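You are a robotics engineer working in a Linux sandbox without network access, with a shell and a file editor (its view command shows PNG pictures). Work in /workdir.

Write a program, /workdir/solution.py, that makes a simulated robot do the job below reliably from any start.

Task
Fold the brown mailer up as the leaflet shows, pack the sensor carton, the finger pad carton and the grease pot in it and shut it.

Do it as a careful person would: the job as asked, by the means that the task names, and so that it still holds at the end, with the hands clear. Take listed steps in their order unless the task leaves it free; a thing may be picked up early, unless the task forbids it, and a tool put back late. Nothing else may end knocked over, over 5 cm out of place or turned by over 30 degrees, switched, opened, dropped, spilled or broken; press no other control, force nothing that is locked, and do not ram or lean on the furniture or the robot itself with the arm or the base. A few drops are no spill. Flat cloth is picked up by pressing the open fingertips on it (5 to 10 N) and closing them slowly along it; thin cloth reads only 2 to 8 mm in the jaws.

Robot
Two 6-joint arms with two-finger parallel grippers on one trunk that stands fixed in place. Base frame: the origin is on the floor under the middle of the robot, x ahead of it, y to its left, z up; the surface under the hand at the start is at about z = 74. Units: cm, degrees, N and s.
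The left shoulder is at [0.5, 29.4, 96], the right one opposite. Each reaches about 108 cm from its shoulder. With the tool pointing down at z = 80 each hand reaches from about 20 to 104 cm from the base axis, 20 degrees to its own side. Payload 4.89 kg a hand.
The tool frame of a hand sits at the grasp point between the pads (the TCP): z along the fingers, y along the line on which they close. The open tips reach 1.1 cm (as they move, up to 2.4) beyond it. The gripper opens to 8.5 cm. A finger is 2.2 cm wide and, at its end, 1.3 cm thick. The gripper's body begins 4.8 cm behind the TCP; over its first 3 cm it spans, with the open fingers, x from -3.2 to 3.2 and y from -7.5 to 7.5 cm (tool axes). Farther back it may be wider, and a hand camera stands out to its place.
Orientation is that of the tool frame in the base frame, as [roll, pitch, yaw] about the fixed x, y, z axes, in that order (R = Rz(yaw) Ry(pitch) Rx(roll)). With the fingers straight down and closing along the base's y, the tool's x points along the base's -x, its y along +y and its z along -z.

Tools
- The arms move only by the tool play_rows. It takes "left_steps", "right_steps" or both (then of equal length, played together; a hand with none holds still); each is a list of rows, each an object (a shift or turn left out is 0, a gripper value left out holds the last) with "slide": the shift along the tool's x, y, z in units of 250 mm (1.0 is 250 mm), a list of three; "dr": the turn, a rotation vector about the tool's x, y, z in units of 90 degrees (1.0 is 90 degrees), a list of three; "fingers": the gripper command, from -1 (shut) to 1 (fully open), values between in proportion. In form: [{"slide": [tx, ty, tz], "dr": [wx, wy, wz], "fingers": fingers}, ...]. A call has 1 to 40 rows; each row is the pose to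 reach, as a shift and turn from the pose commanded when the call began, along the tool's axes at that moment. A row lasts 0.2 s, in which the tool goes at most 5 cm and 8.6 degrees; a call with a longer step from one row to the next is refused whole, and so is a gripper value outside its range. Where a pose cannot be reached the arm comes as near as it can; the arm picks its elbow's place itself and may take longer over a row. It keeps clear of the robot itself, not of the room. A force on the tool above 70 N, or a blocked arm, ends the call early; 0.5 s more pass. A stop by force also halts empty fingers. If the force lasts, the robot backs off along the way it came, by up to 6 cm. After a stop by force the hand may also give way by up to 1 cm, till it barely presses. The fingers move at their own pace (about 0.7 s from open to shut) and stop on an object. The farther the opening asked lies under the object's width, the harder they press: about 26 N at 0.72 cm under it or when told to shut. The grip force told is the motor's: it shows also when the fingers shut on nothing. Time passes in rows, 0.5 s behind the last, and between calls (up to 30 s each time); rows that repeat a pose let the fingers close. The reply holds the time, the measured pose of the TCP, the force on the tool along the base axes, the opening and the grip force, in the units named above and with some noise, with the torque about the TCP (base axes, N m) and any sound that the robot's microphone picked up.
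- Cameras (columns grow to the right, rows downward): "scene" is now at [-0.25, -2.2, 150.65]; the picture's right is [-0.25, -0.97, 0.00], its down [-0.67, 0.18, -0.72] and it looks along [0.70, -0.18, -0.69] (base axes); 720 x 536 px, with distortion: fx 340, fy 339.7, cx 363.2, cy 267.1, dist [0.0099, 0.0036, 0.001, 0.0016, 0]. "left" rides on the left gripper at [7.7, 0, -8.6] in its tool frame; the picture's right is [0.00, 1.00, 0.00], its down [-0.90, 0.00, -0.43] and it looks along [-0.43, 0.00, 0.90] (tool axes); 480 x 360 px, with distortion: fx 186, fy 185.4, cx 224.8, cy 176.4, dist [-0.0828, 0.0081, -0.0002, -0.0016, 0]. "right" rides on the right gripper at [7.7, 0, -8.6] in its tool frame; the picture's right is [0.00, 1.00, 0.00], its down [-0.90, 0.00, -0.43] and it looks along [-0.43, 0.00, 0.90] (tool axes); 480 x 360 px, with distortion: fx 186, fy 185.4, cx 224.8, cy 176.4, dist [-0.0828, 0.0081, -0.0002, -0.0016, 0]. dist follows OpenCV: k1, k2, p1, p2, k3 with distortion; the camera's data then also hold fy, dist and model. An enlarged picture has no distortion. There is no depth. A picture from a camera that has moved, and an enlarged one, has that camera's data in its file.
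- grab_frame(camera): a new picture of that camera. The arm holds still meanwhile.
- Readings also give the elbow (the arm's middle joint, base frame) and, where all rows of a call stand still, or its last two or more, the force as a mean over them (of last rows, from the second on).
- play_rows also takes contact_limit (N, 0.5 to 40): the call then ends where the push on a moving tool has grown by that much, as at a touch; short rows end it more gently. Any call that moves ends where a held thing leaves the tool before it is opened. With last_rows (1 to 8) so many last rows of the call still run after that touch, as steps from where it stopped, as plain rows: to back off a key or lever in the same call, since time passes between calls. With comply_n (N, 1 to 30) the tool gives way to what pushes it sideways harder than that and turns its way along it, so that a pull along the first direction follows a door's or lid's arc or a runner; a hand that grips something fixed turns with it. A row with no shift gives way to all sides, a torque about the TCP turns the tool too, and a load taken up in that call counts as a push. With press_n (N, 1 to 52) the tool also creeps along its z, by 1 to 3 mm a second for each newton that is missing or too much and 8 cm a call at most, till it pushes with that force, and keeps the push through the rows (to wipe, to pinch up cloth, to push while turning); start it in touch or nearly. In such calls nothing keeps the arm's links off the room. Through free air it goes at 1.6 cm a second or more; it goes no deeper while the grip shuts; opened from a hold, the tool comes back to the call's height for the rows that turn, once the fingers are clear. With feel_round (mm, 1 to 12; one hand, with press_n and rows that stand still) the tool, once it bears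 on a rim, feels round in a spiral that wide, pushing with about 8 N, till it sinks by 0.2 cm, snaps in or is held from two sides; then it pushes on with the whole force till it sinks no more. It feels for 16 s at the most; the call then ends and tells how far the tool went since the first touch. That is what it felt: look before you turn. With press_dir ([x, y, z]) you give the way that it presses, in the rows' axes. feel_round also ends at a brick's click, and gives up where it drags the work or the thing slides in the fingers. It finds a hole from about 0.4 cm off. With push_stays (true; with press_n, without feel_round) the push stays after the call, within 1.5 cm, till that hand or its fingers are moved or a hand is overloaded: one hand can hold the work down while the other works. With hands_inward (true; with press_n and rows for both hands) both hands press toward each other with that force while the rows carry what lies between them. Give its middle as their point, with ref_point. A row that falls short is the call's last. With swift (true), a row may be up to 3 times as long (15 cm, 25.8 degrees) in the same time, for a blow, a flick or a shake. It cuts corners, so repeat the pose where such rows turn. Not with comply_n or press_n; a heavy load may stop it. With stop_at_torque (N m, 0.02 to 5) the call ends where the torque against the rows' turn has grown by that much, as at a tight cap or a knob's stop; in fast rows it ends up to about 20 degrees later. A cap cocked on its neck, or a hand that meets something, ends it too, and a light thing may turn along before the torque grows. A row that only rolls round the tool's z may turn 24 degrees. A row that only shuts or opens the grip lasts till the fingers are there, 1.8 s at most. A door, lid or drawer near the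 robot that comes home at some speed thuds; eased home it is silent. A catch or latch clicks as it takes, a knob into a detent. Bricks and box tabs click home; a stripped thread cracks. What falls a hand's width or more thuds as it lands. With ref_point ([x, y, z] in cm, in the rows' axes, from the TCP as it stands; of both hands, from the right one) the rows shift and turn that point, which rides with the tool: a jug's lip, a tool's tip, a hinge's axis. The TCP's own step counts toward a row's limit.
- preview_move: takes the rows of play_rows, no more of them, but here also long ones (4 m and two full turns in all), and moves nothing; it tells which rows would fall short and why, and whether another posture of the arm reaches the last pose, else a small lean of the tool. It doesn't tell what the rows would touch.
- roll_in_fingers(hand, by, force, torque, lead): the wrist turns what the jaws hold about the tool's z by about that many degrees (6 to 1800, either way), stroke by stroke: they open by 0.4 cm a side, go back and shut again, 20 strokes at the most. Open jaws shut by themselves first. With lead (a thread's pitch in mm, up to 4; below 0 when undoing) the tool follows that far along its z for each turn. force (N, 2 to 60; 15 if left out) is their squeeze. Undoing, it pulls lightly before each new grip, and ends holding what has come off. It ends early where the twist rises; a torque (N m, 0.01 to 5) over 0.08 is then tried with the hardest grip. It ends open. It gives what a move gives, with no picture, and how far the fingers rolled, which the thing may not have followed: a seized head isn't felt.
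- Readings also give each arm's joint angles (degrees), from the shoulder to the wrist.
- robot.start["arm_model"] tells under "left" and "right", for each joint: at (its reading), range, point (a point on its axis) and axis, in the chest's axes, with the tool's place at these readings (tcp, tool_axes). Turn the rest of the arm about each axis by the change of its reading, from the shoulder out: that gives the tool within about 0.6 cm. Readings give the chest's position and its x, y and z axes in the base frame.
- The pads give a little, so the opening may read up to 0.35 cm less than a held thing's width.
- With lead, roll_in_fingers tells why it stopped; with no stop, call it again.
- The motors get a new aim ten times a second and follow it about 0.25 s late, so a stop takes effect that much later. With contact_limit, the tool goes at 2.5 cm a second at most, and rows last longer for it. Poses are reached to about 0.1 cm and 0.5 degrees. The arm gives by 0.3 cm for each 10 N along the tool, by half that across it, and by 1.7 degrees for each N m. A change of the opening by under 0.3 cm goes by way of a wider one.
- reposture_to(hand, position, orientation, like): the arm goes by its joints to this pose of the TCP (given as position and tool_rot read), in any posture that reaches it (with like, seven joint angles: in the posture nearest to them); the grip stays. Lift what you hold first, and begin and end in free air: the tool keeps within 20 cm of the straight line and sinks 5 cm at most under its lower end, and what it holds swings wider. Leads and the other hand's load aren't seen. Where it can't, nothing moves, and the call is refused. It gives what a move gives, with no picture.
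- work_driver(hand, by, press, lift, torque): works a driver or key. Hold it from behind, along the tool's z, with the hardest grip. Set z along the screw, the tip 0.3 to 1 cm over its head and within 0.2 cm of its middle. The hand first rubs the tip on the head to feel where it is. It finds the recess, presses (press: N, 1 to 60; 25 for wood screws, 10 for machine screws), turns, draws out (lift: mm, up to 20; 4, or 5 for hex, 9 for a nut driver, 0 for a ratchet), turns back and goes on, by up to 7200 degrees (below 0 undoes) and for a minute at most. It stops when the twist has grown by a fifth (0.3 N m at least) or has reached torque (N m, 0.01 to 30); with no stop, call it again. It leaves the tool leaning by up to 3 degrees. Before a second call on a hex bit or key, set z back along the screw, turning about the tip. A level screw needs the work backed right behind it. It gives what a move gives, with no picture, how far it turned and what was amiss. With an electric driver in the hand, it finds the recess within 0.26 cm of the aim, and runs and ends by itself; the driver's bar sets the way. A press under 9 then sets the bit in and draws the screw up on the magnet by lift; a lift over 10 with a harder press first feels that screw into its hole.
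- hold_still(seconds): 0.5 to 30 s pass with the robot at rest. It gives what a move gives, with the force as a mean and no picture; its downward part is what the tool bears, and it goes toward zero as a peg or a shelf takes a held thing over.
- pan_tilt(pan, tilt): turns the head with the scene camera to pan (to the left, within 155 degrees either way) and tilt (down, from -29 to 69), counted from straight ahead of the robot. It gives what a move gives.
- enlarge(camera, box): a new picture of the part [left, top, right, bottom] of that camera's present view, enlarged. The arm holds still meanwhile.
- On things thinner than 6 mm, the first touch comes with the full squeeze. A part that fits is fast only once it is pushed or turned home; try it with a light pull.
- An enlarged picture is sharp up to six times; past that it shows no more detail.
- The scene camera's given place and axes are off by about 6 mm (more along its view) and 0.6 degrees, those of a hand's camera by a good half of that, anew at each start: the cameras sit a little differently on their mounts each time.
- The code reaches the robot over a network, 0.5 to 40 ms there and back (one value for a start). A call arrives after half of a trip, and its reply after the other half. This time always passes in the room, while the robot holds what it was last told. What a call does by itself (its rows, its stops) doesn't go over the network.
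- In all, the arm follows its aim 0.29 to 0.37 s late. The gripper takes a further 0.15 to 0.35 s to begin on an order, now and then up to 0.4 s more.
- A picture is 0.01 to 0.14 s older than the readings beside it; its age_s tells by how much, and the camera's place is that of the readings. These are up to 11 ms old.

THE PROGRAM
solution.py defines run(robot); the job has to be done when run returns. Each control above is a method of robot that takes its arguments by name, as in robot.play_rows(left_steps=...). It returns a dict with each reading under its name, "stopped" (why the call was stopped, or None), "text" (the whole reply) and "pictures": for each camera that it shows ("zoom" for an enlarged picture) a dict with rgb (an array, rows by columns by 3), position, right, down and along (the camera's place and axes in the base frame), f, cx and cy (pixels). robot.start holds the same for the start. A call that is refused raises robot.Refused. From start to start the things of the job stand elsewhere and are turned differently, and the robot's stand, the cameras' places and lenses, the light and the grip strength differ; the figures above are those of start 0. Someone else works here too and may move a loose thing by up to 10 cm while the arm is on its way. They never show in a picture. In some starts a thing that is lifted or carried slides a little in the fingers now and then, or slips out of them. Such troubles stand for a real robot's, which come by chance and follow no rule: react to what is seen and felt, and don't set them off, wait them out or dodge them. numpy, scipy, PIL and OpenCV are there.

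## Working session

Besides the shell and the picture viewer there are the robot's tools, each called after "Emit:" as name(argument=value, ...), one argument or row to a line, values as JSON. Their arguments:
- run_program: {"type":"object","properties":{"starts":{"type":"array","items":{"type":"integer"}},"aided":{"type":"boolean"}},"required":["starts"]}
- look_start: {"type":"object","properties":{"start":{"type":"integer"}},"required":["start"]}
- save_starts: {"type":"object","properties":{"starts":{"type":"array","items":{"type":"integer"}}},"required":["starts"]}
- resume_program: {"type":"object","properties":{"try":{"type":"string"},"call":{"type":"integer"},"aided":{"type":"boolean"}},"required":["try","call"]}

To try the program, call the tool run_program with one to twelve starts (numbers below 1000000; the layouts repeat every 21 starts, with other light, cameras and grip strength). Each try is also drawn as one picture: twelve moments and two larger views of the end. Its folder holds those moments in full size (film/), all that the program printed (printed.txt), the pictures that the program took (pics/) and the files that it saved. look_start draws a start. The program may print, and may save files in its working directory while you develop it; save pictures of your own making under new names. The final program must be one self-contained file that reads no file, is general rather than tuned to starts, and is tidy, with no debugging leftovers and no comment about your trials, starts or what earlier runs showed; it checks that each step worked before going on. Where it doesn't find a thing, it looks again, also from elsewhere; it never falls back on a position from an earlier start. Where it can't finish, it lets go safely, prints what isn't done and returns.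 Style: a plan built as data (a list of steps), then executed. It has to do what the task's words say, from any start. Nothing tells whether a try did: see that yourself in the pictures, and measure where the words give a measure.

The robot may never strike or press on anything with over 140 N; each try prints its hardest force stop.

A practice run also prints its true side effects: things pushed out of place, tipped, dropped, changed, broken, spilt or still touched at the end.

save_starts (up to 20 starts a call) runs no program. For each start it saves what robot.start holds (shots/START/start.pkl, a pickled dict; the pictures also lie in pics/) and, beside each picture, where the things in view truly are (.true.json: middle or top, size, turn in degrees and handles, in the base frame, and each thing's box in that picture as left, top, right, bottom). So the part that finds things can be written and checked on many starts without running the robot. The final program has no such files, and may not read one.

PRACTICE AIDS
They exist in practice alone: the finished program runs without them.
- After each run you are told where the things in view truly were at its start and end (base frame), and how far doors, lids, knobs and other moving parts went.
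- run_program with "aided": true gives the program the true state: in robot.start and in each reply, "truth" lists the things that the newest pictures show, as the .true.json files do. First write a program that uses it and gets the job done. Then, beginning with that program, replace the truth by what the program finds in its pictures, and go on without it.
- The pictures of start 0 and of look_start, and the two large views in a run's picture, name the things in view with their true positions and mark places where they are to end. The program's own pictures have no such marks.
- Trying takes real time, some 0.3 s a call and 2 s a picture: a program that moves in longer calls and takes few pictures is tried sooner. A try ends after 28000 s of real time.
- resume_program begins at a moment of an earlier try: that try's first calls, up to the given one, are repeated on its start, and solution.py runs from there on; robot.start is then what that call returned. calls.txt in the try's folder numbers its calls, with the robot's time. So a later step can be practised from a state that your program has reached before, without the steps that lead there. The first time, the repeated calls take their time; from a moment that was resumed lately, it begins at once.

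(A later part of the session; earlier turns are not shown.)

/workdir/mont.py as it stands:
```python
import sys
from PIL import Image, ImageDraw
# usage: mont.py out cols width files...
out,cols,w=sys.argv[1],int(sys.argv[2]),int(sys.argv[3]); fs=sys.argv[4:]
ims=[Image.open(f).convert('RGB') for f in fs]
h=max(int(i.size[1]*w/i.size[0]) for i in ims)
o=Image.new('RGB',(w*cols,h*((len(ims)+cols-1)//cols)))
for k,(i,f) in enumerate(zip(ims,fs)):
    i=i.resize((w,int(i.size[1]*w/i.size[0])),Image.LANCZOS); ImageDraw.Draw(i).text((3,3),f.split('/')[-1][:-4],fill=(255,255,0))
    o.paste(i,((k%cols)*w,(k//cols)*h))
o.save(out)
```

View /workdir/m1.png

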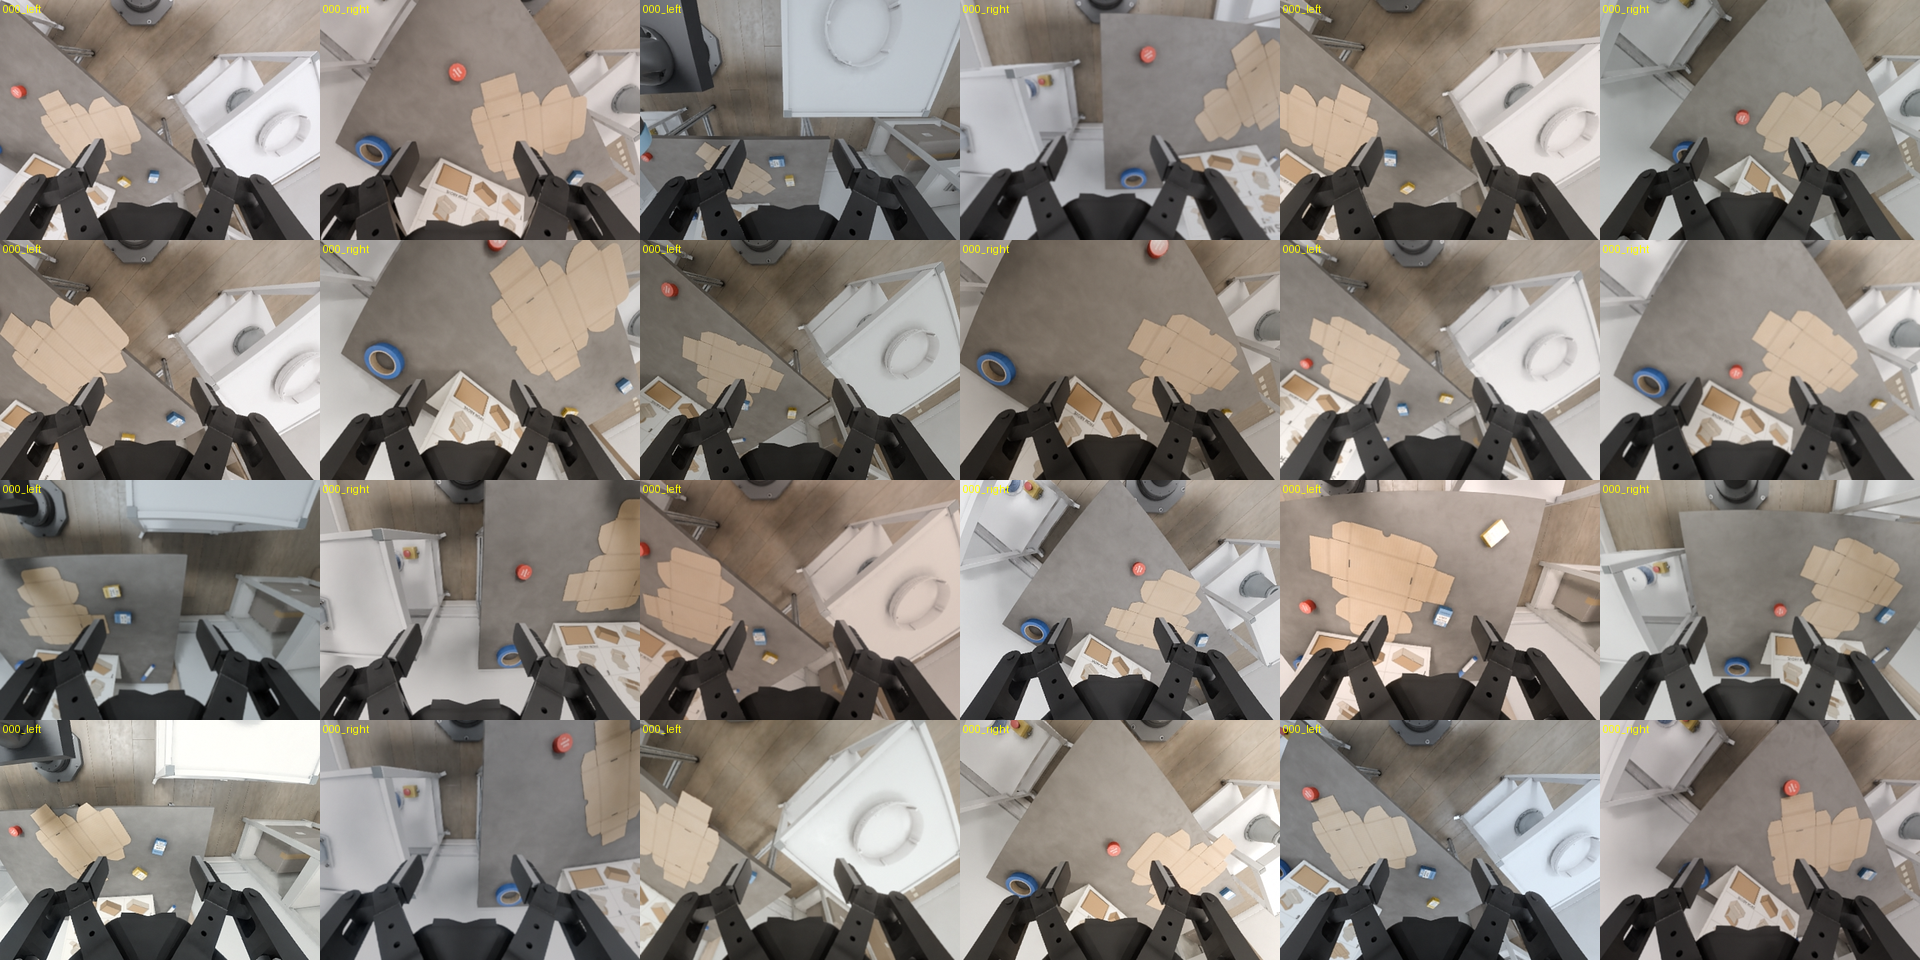

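View /workdir/v.png

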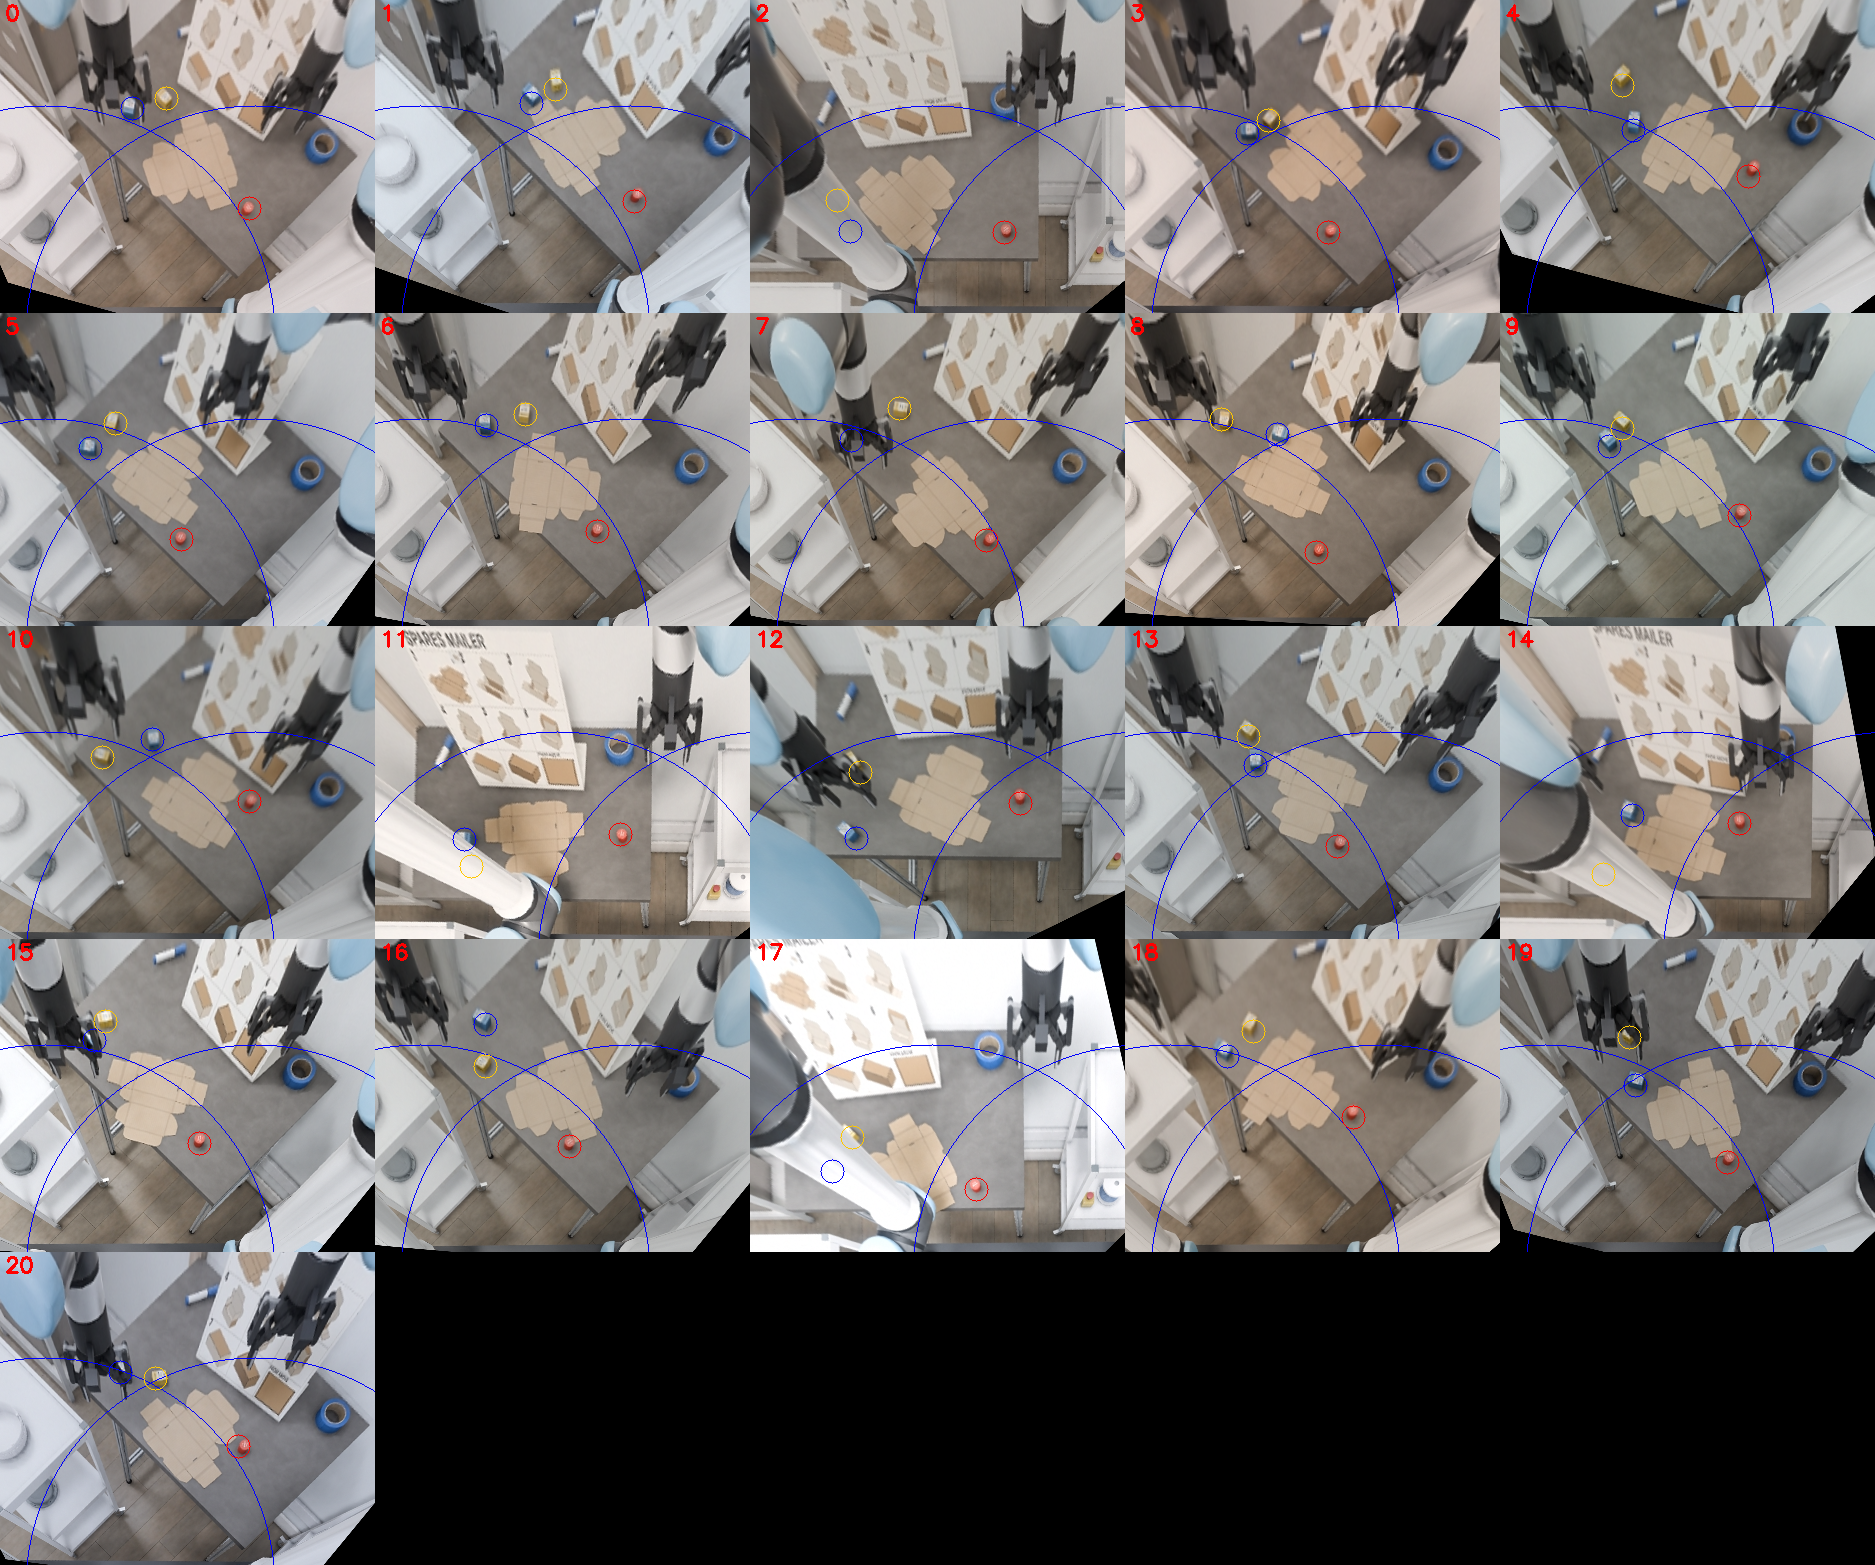

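```bash
cd /workdir && ls runs runs/002*/pics runs/003*/pics | head -90 | tr '\n' ' '; cat dev/design.py
```

```text
runs: 002_start4 003_start10 004_start10 005_start10 006_start5 007_start5 008_start5 009_start5 010_start5 011_start10 012_start10 013_start10 014_start10 015_start10 016_start10 017_start10 018_start10 019_start10 020_start10 021_start10 022_start10 023_start10 024_start10 025_start10 026_start10 027_start10 028_start10 029_start10 030_start10 031_start10 032_start10  runs/002_start4/pics: 000_left.json 000_left.png 000_right.json 000_right.png 000_scene.json 000_scene.png 001_zoom.json 001_zoom.png 002_zoom.json 002_zoom.png 003_zoom.json 003_zoom.png 004_zoom.json 004_zoom.png 005_zoom.json 005_zoom.png 006_zoom.json 006_zoom.png  runs/003_start10/pics: 000_left.json 000_left.png 000_right.json 000_right.png 000_scene.json 000_scene.png 002_right.json 002_right.png 003_zoom.json 003_zoom.png 004_right.json 004_right.png 005_zoom.json 005_zoom.png 006_right.json 006_right.png 007_zoom.json 007_zoom.png 008_right.json 008_right.png 009_zoom.json 009_zoom.png 010_right.json 010_right.png 011_zoom.json 011_zoom.png 012_right.json 012_right.png 013_zoom.json 013_zoom.png 016_right.json 016_right.png 017_zoom.json 017_zoom.png 019_right.json 019_right.png """offline clearance and drawing (dev only)"""
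from scipy.spatial import ConvexHull
def hand_boxes(o):
    t = tip_len(o); w = o / 2
    B = {'palm': (-1.9, 1.9, -3.2, 3.2, -8, -4.8), 'body': (-3.7, 3.7, -3.9, 3.9, -30, -7), 'cam': (5.6, 9.9, -2.2, 2.2, -11.6, -7.1), 'block': (-5.5, -3.2, -2, 2, -11.3, -6.4)}
    for s, n in ((1, '+'), (-1, '-')):
        y = lambda a, b: tuple(sorted((s * a, s * b)))
        B['pad' + n] = (-1.1, 1.1, *y(w, w + 1.3), t - 3.75, t)
        B['heel' + n] = (-1.4, 1.4, *y(w, w + 3.1), t - 5.7, t - 3.9)
        B['link' + n] = (-1.9, 1.9, *y(w / 2, w / 2 + 2), -7, t - 5.)
        B['knuckle' + n] = (-1.3, 1.3, *y(5.5, 7.5), -9, t - 5.7)
    return B
_pts = {}
def panel_pts(ang, step=.3):
    if not _pts:
        for n, (_, _, _, o) in PANELS.items():
            o = np.array(o, np.float32); g = np.stack(np.meshgrid(np.arange(o[:, 0].min(), o[:, 0].max(), .6), np.arange(o[:, 1].min(), o[:, 1].max(), .6)), -1).reshape(-1, 2)
            g = [p for p in g if cv2.pointPolygonTest(o, tuple(map(float, p)), False) > 0]
            e = [np.linspace(a, b, int(np.linalg.norm(b - a) / step) + 2) for a, b in zip(o, np.roll(o, 1, 0))]
            P = np.vstack(e + ([np.array(g)] if g else [])); _pts[n] = np.column_stack([P, np.full(len(P), .075)])
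    return {n: _pts[n] @ R.T + t for n, (R, t) in panel_poses(ang).items()}
def hits(pose, ang, below=.5, skip=()):
    """parts of a hand (pose in the mailer frame) nearer than below to a panel or the table"""
    p, R, o = pose; out = []; P = {n: (q - p) @ R for n, q in panel_pts(ang).items()}
    for bn, b in hand_boxes(o).items():
        lo, hi = np.array(b[0::2]), np.array(b[1::2]); c = (lo + hi) / 2; hf = (hi - lo) / 2
        zmin = (p + R @ c)[2] - np.abs(R[2]) @ hf
        if zmin < below and not bn.startswith('pad'): out.append((bn, 'table', round(zmin, 2)))
        for n, q in P.items():
            d = np.abs(q - c) - hf; dist = (np.linalg.norm(np.maximum(d, 0), axis=1) + np.minimum(d.max(1), 0)).min() - .075
            if dist < below and not (bn.startswith('pad') and n in skip): out.append((bn, n, round(float(dist), 2)))
    return out
def draw(poses, ang, views=((0, 0), (90, 0), (0, 90)), S=9, size=(420, 330)):
    ims = []
    for az, el in views:
        V = rotv([1, 0, 0], el) @ rotv(Z, -az); im = np.full((size[1], size[0], 3), 255, np.uint8); faces = []
        for n, q in panel_polys(ang).items(): faces.append((q, (215, 175, 125)))
        for (p, R, o), col in zip(poses, [(90, 120, 220), (90, 190, 110), (200, 90, 90)]):
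            for b in hand_boxes(o).values():
                c = np.array([[x, y, z] for x in b[:2] for y in b[2:4] for z in b[4:]]) @ R.T + p
                for f in ([0, 1, 3, 2], [4, 5, 7, 6], [0, 1, 5, 4], [2, 3, 7, 6], [0, 2, 6, 4], [1, 3, 7, 5]): faces.append((c[f], col))
        for q, col in sorted(faces, key=lambda f: -(f[0] @ V.T)[:, 1].mean()):
            w = q @ V.T; px = np.column_stack([size[0] / 2 + S * w[:, 0], (size[1] - 20 if el < 10 else size[1] * .65) - S * w[:, 2]]).astype(np.int32)
            ov = im.copy(); cv2.fillPoly(ov, [px], col); im = cv2.addWeighted(ov, .55, im, .45, 0); cv2.polylines(im, [px], True, (40, 40, 40), 1)
        ims.append(im)
    return np.hstack(ims)
```

```bash
cd /workdir && python3 mont.py m0.png 3 600 runs/002_start4/pics/00[1-6]_zoom.png; ls runs/031_start10 runs/031_start10/pics runs/032_start10 runs/032_start10/pics | tr '\n' ' '
```

```text
runs/031_start10: a.png b.png c.png calls.txt d.png e.png film film.png log.txt pics printed.txt solution.py  runs/031_start10/pics: 169_zoom.json 169_zoom.png 170_scene.json 170_scene.png 174_scene.json 174_scene.png 220_scene.json 220_scene.png 221_zoom.json 221_zoom.png 239_zoom.json 239_zoom.png 259_zoom.json 259_zoom.png 269_zoom.json 269_zoom.png 288_zoom.json 288_zoom.png  runs/032_start10: calls.txt d.png e.png film film.png log.txt pics printed.txt solution.py  runs/032_start10/pics: 271_scene.json 271_scene.png 288_scene.json 288_scene.png 289_zoom.json 289_zoom.png 293_zoom.json 293_zoom.png 
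```

View /workdir/m0.png

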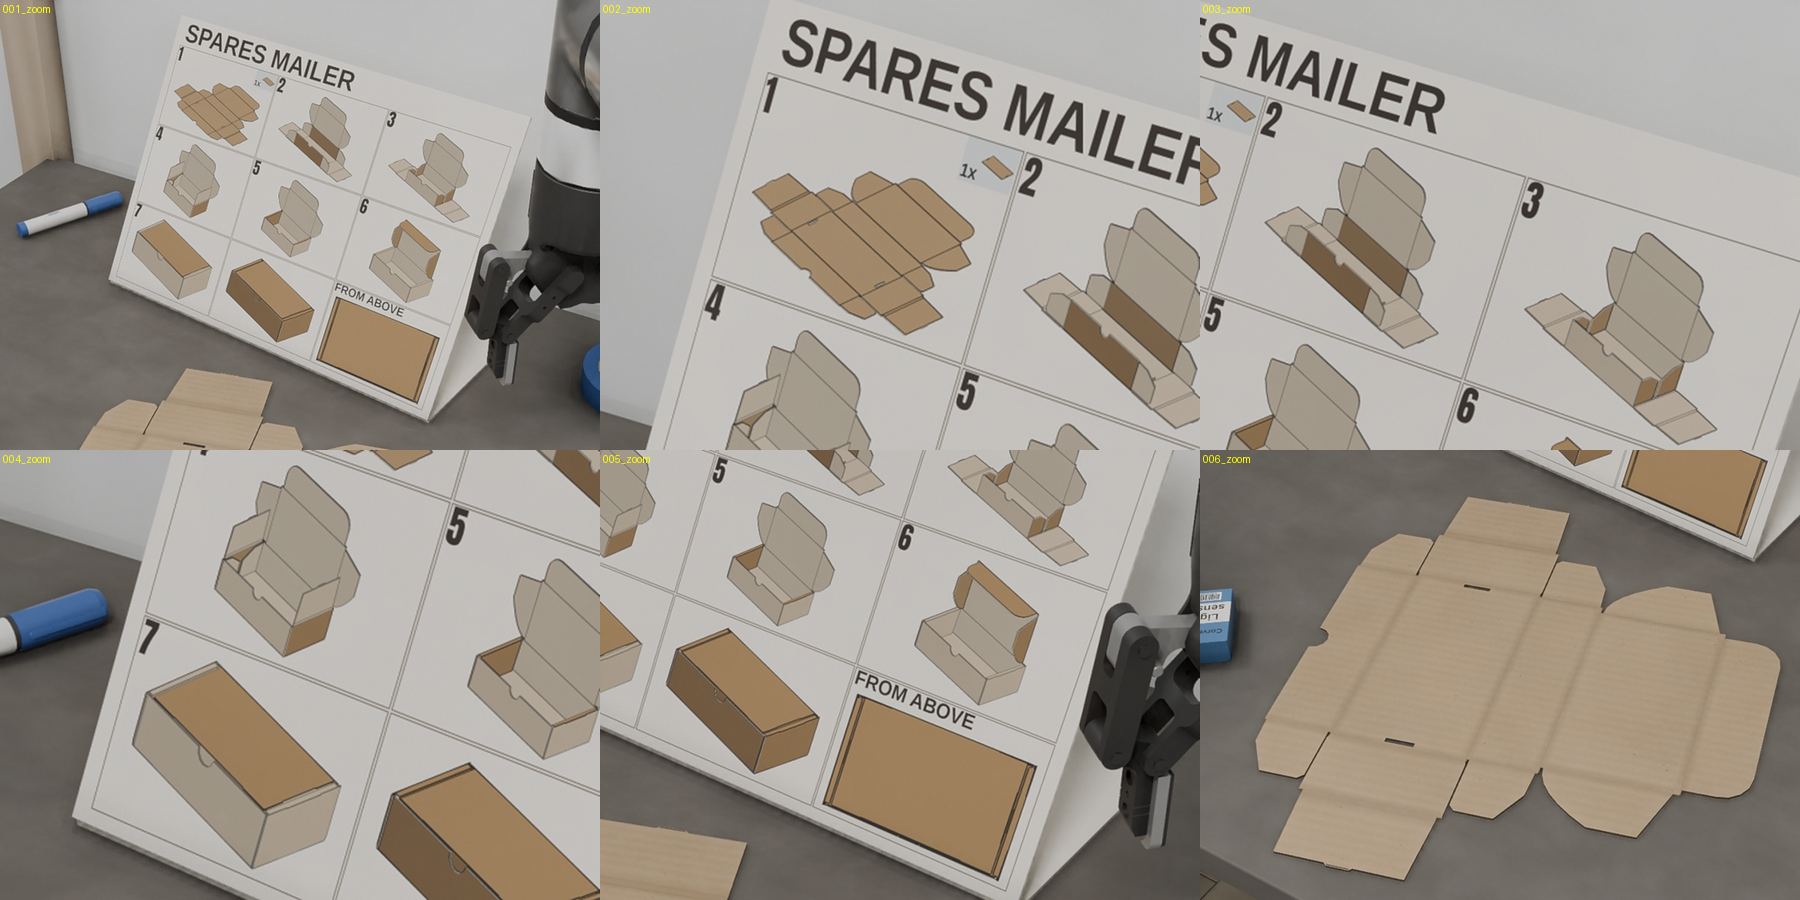

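```bash
cd /workdir && ls runs/02[3-8]*/*.png | tr '\n' ' '; python3 mont.py m0.png 3 600 runs/028_start10/[a-c].png runs/031_start10/[a-d].png runs/032_start10/[de].png runs/027_start10/[ab].png
```

```text
runs/023_start10/c.png runs/023_start10/film.png runs/023_start10/v.png runs/024_start10/film.png runs/025_start10/film.png runs/026_start10/c.png runs/026_start10/film.png runs/027_start10/c.png runs/027_start10/film.png runs/028_start10/c.png runs/028_start10/film.png Traceback (most recent call last):
  File "/workdir/mont.py", line 5, in <module>
    ims=[Image.open(f).convert('RGB') for f in fs]
         ~~~~~~~~~~^^^
    fp = builtins.open(filename, "rb")
FileNotFoundError: [Errno 2] No such file or directory: 'runs/027_start10/[ab].png'
```

View /workdir/m0.png

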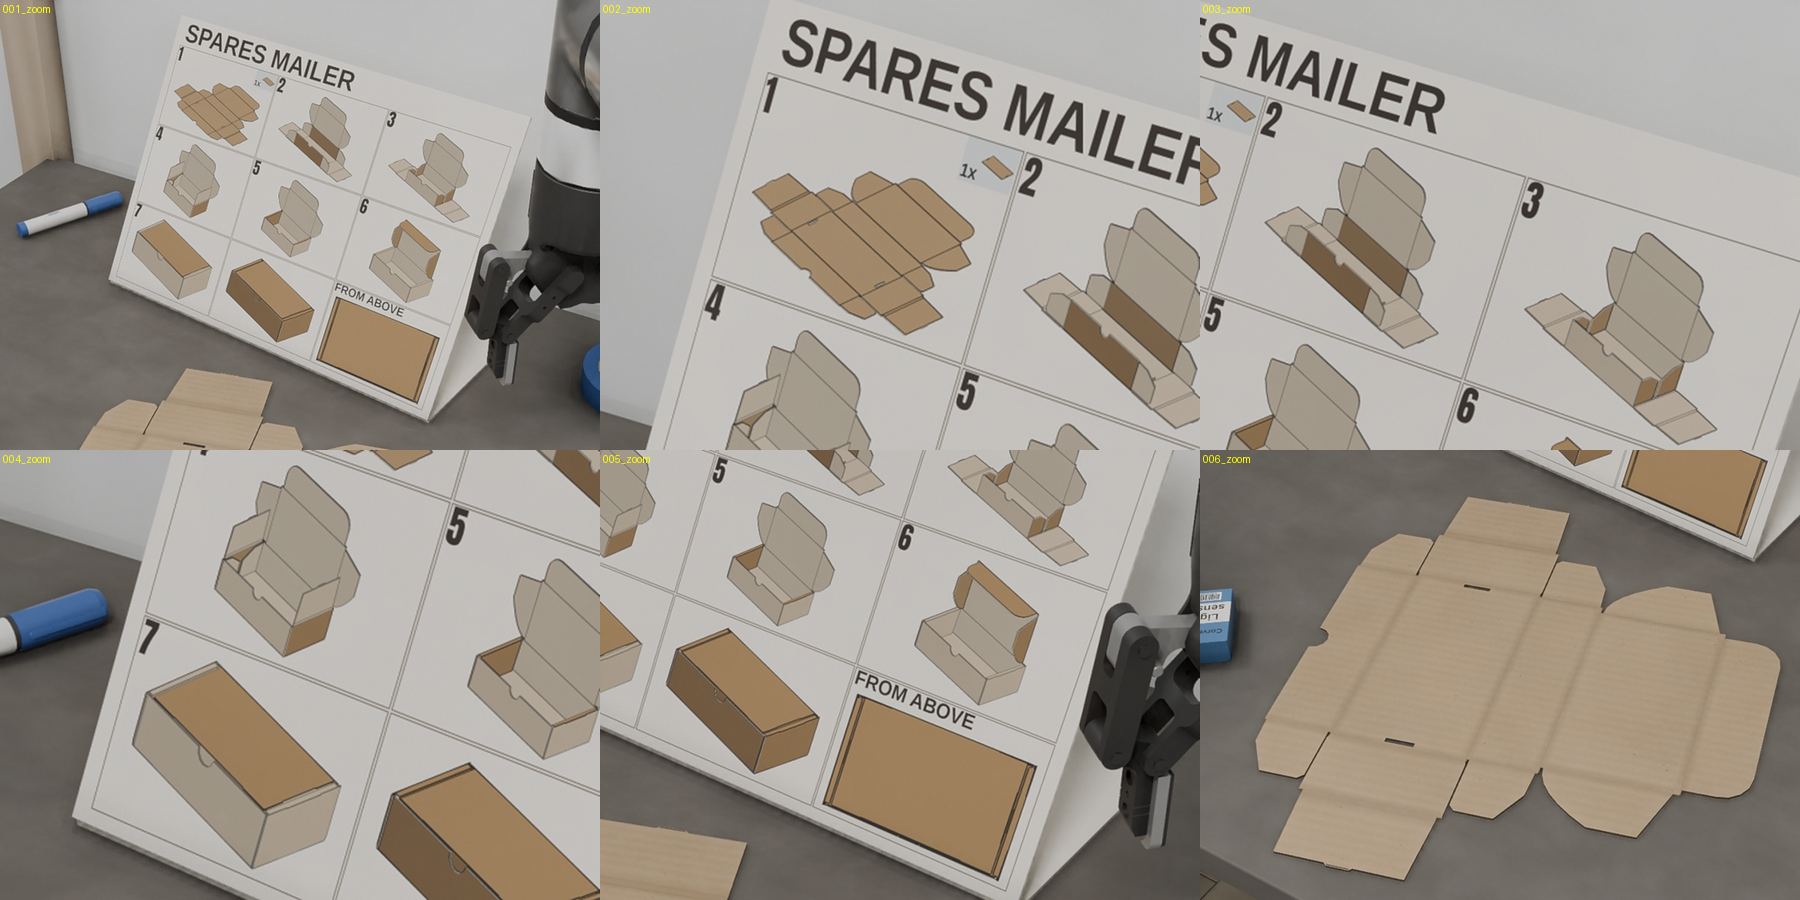

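```bash
cd /workdir && python3 mont.py m0.png 3 560 runs/028_start10/c.png runs/031_start10/[a-d].png runs/032_start10/e.png
```

```text
(no output)
```

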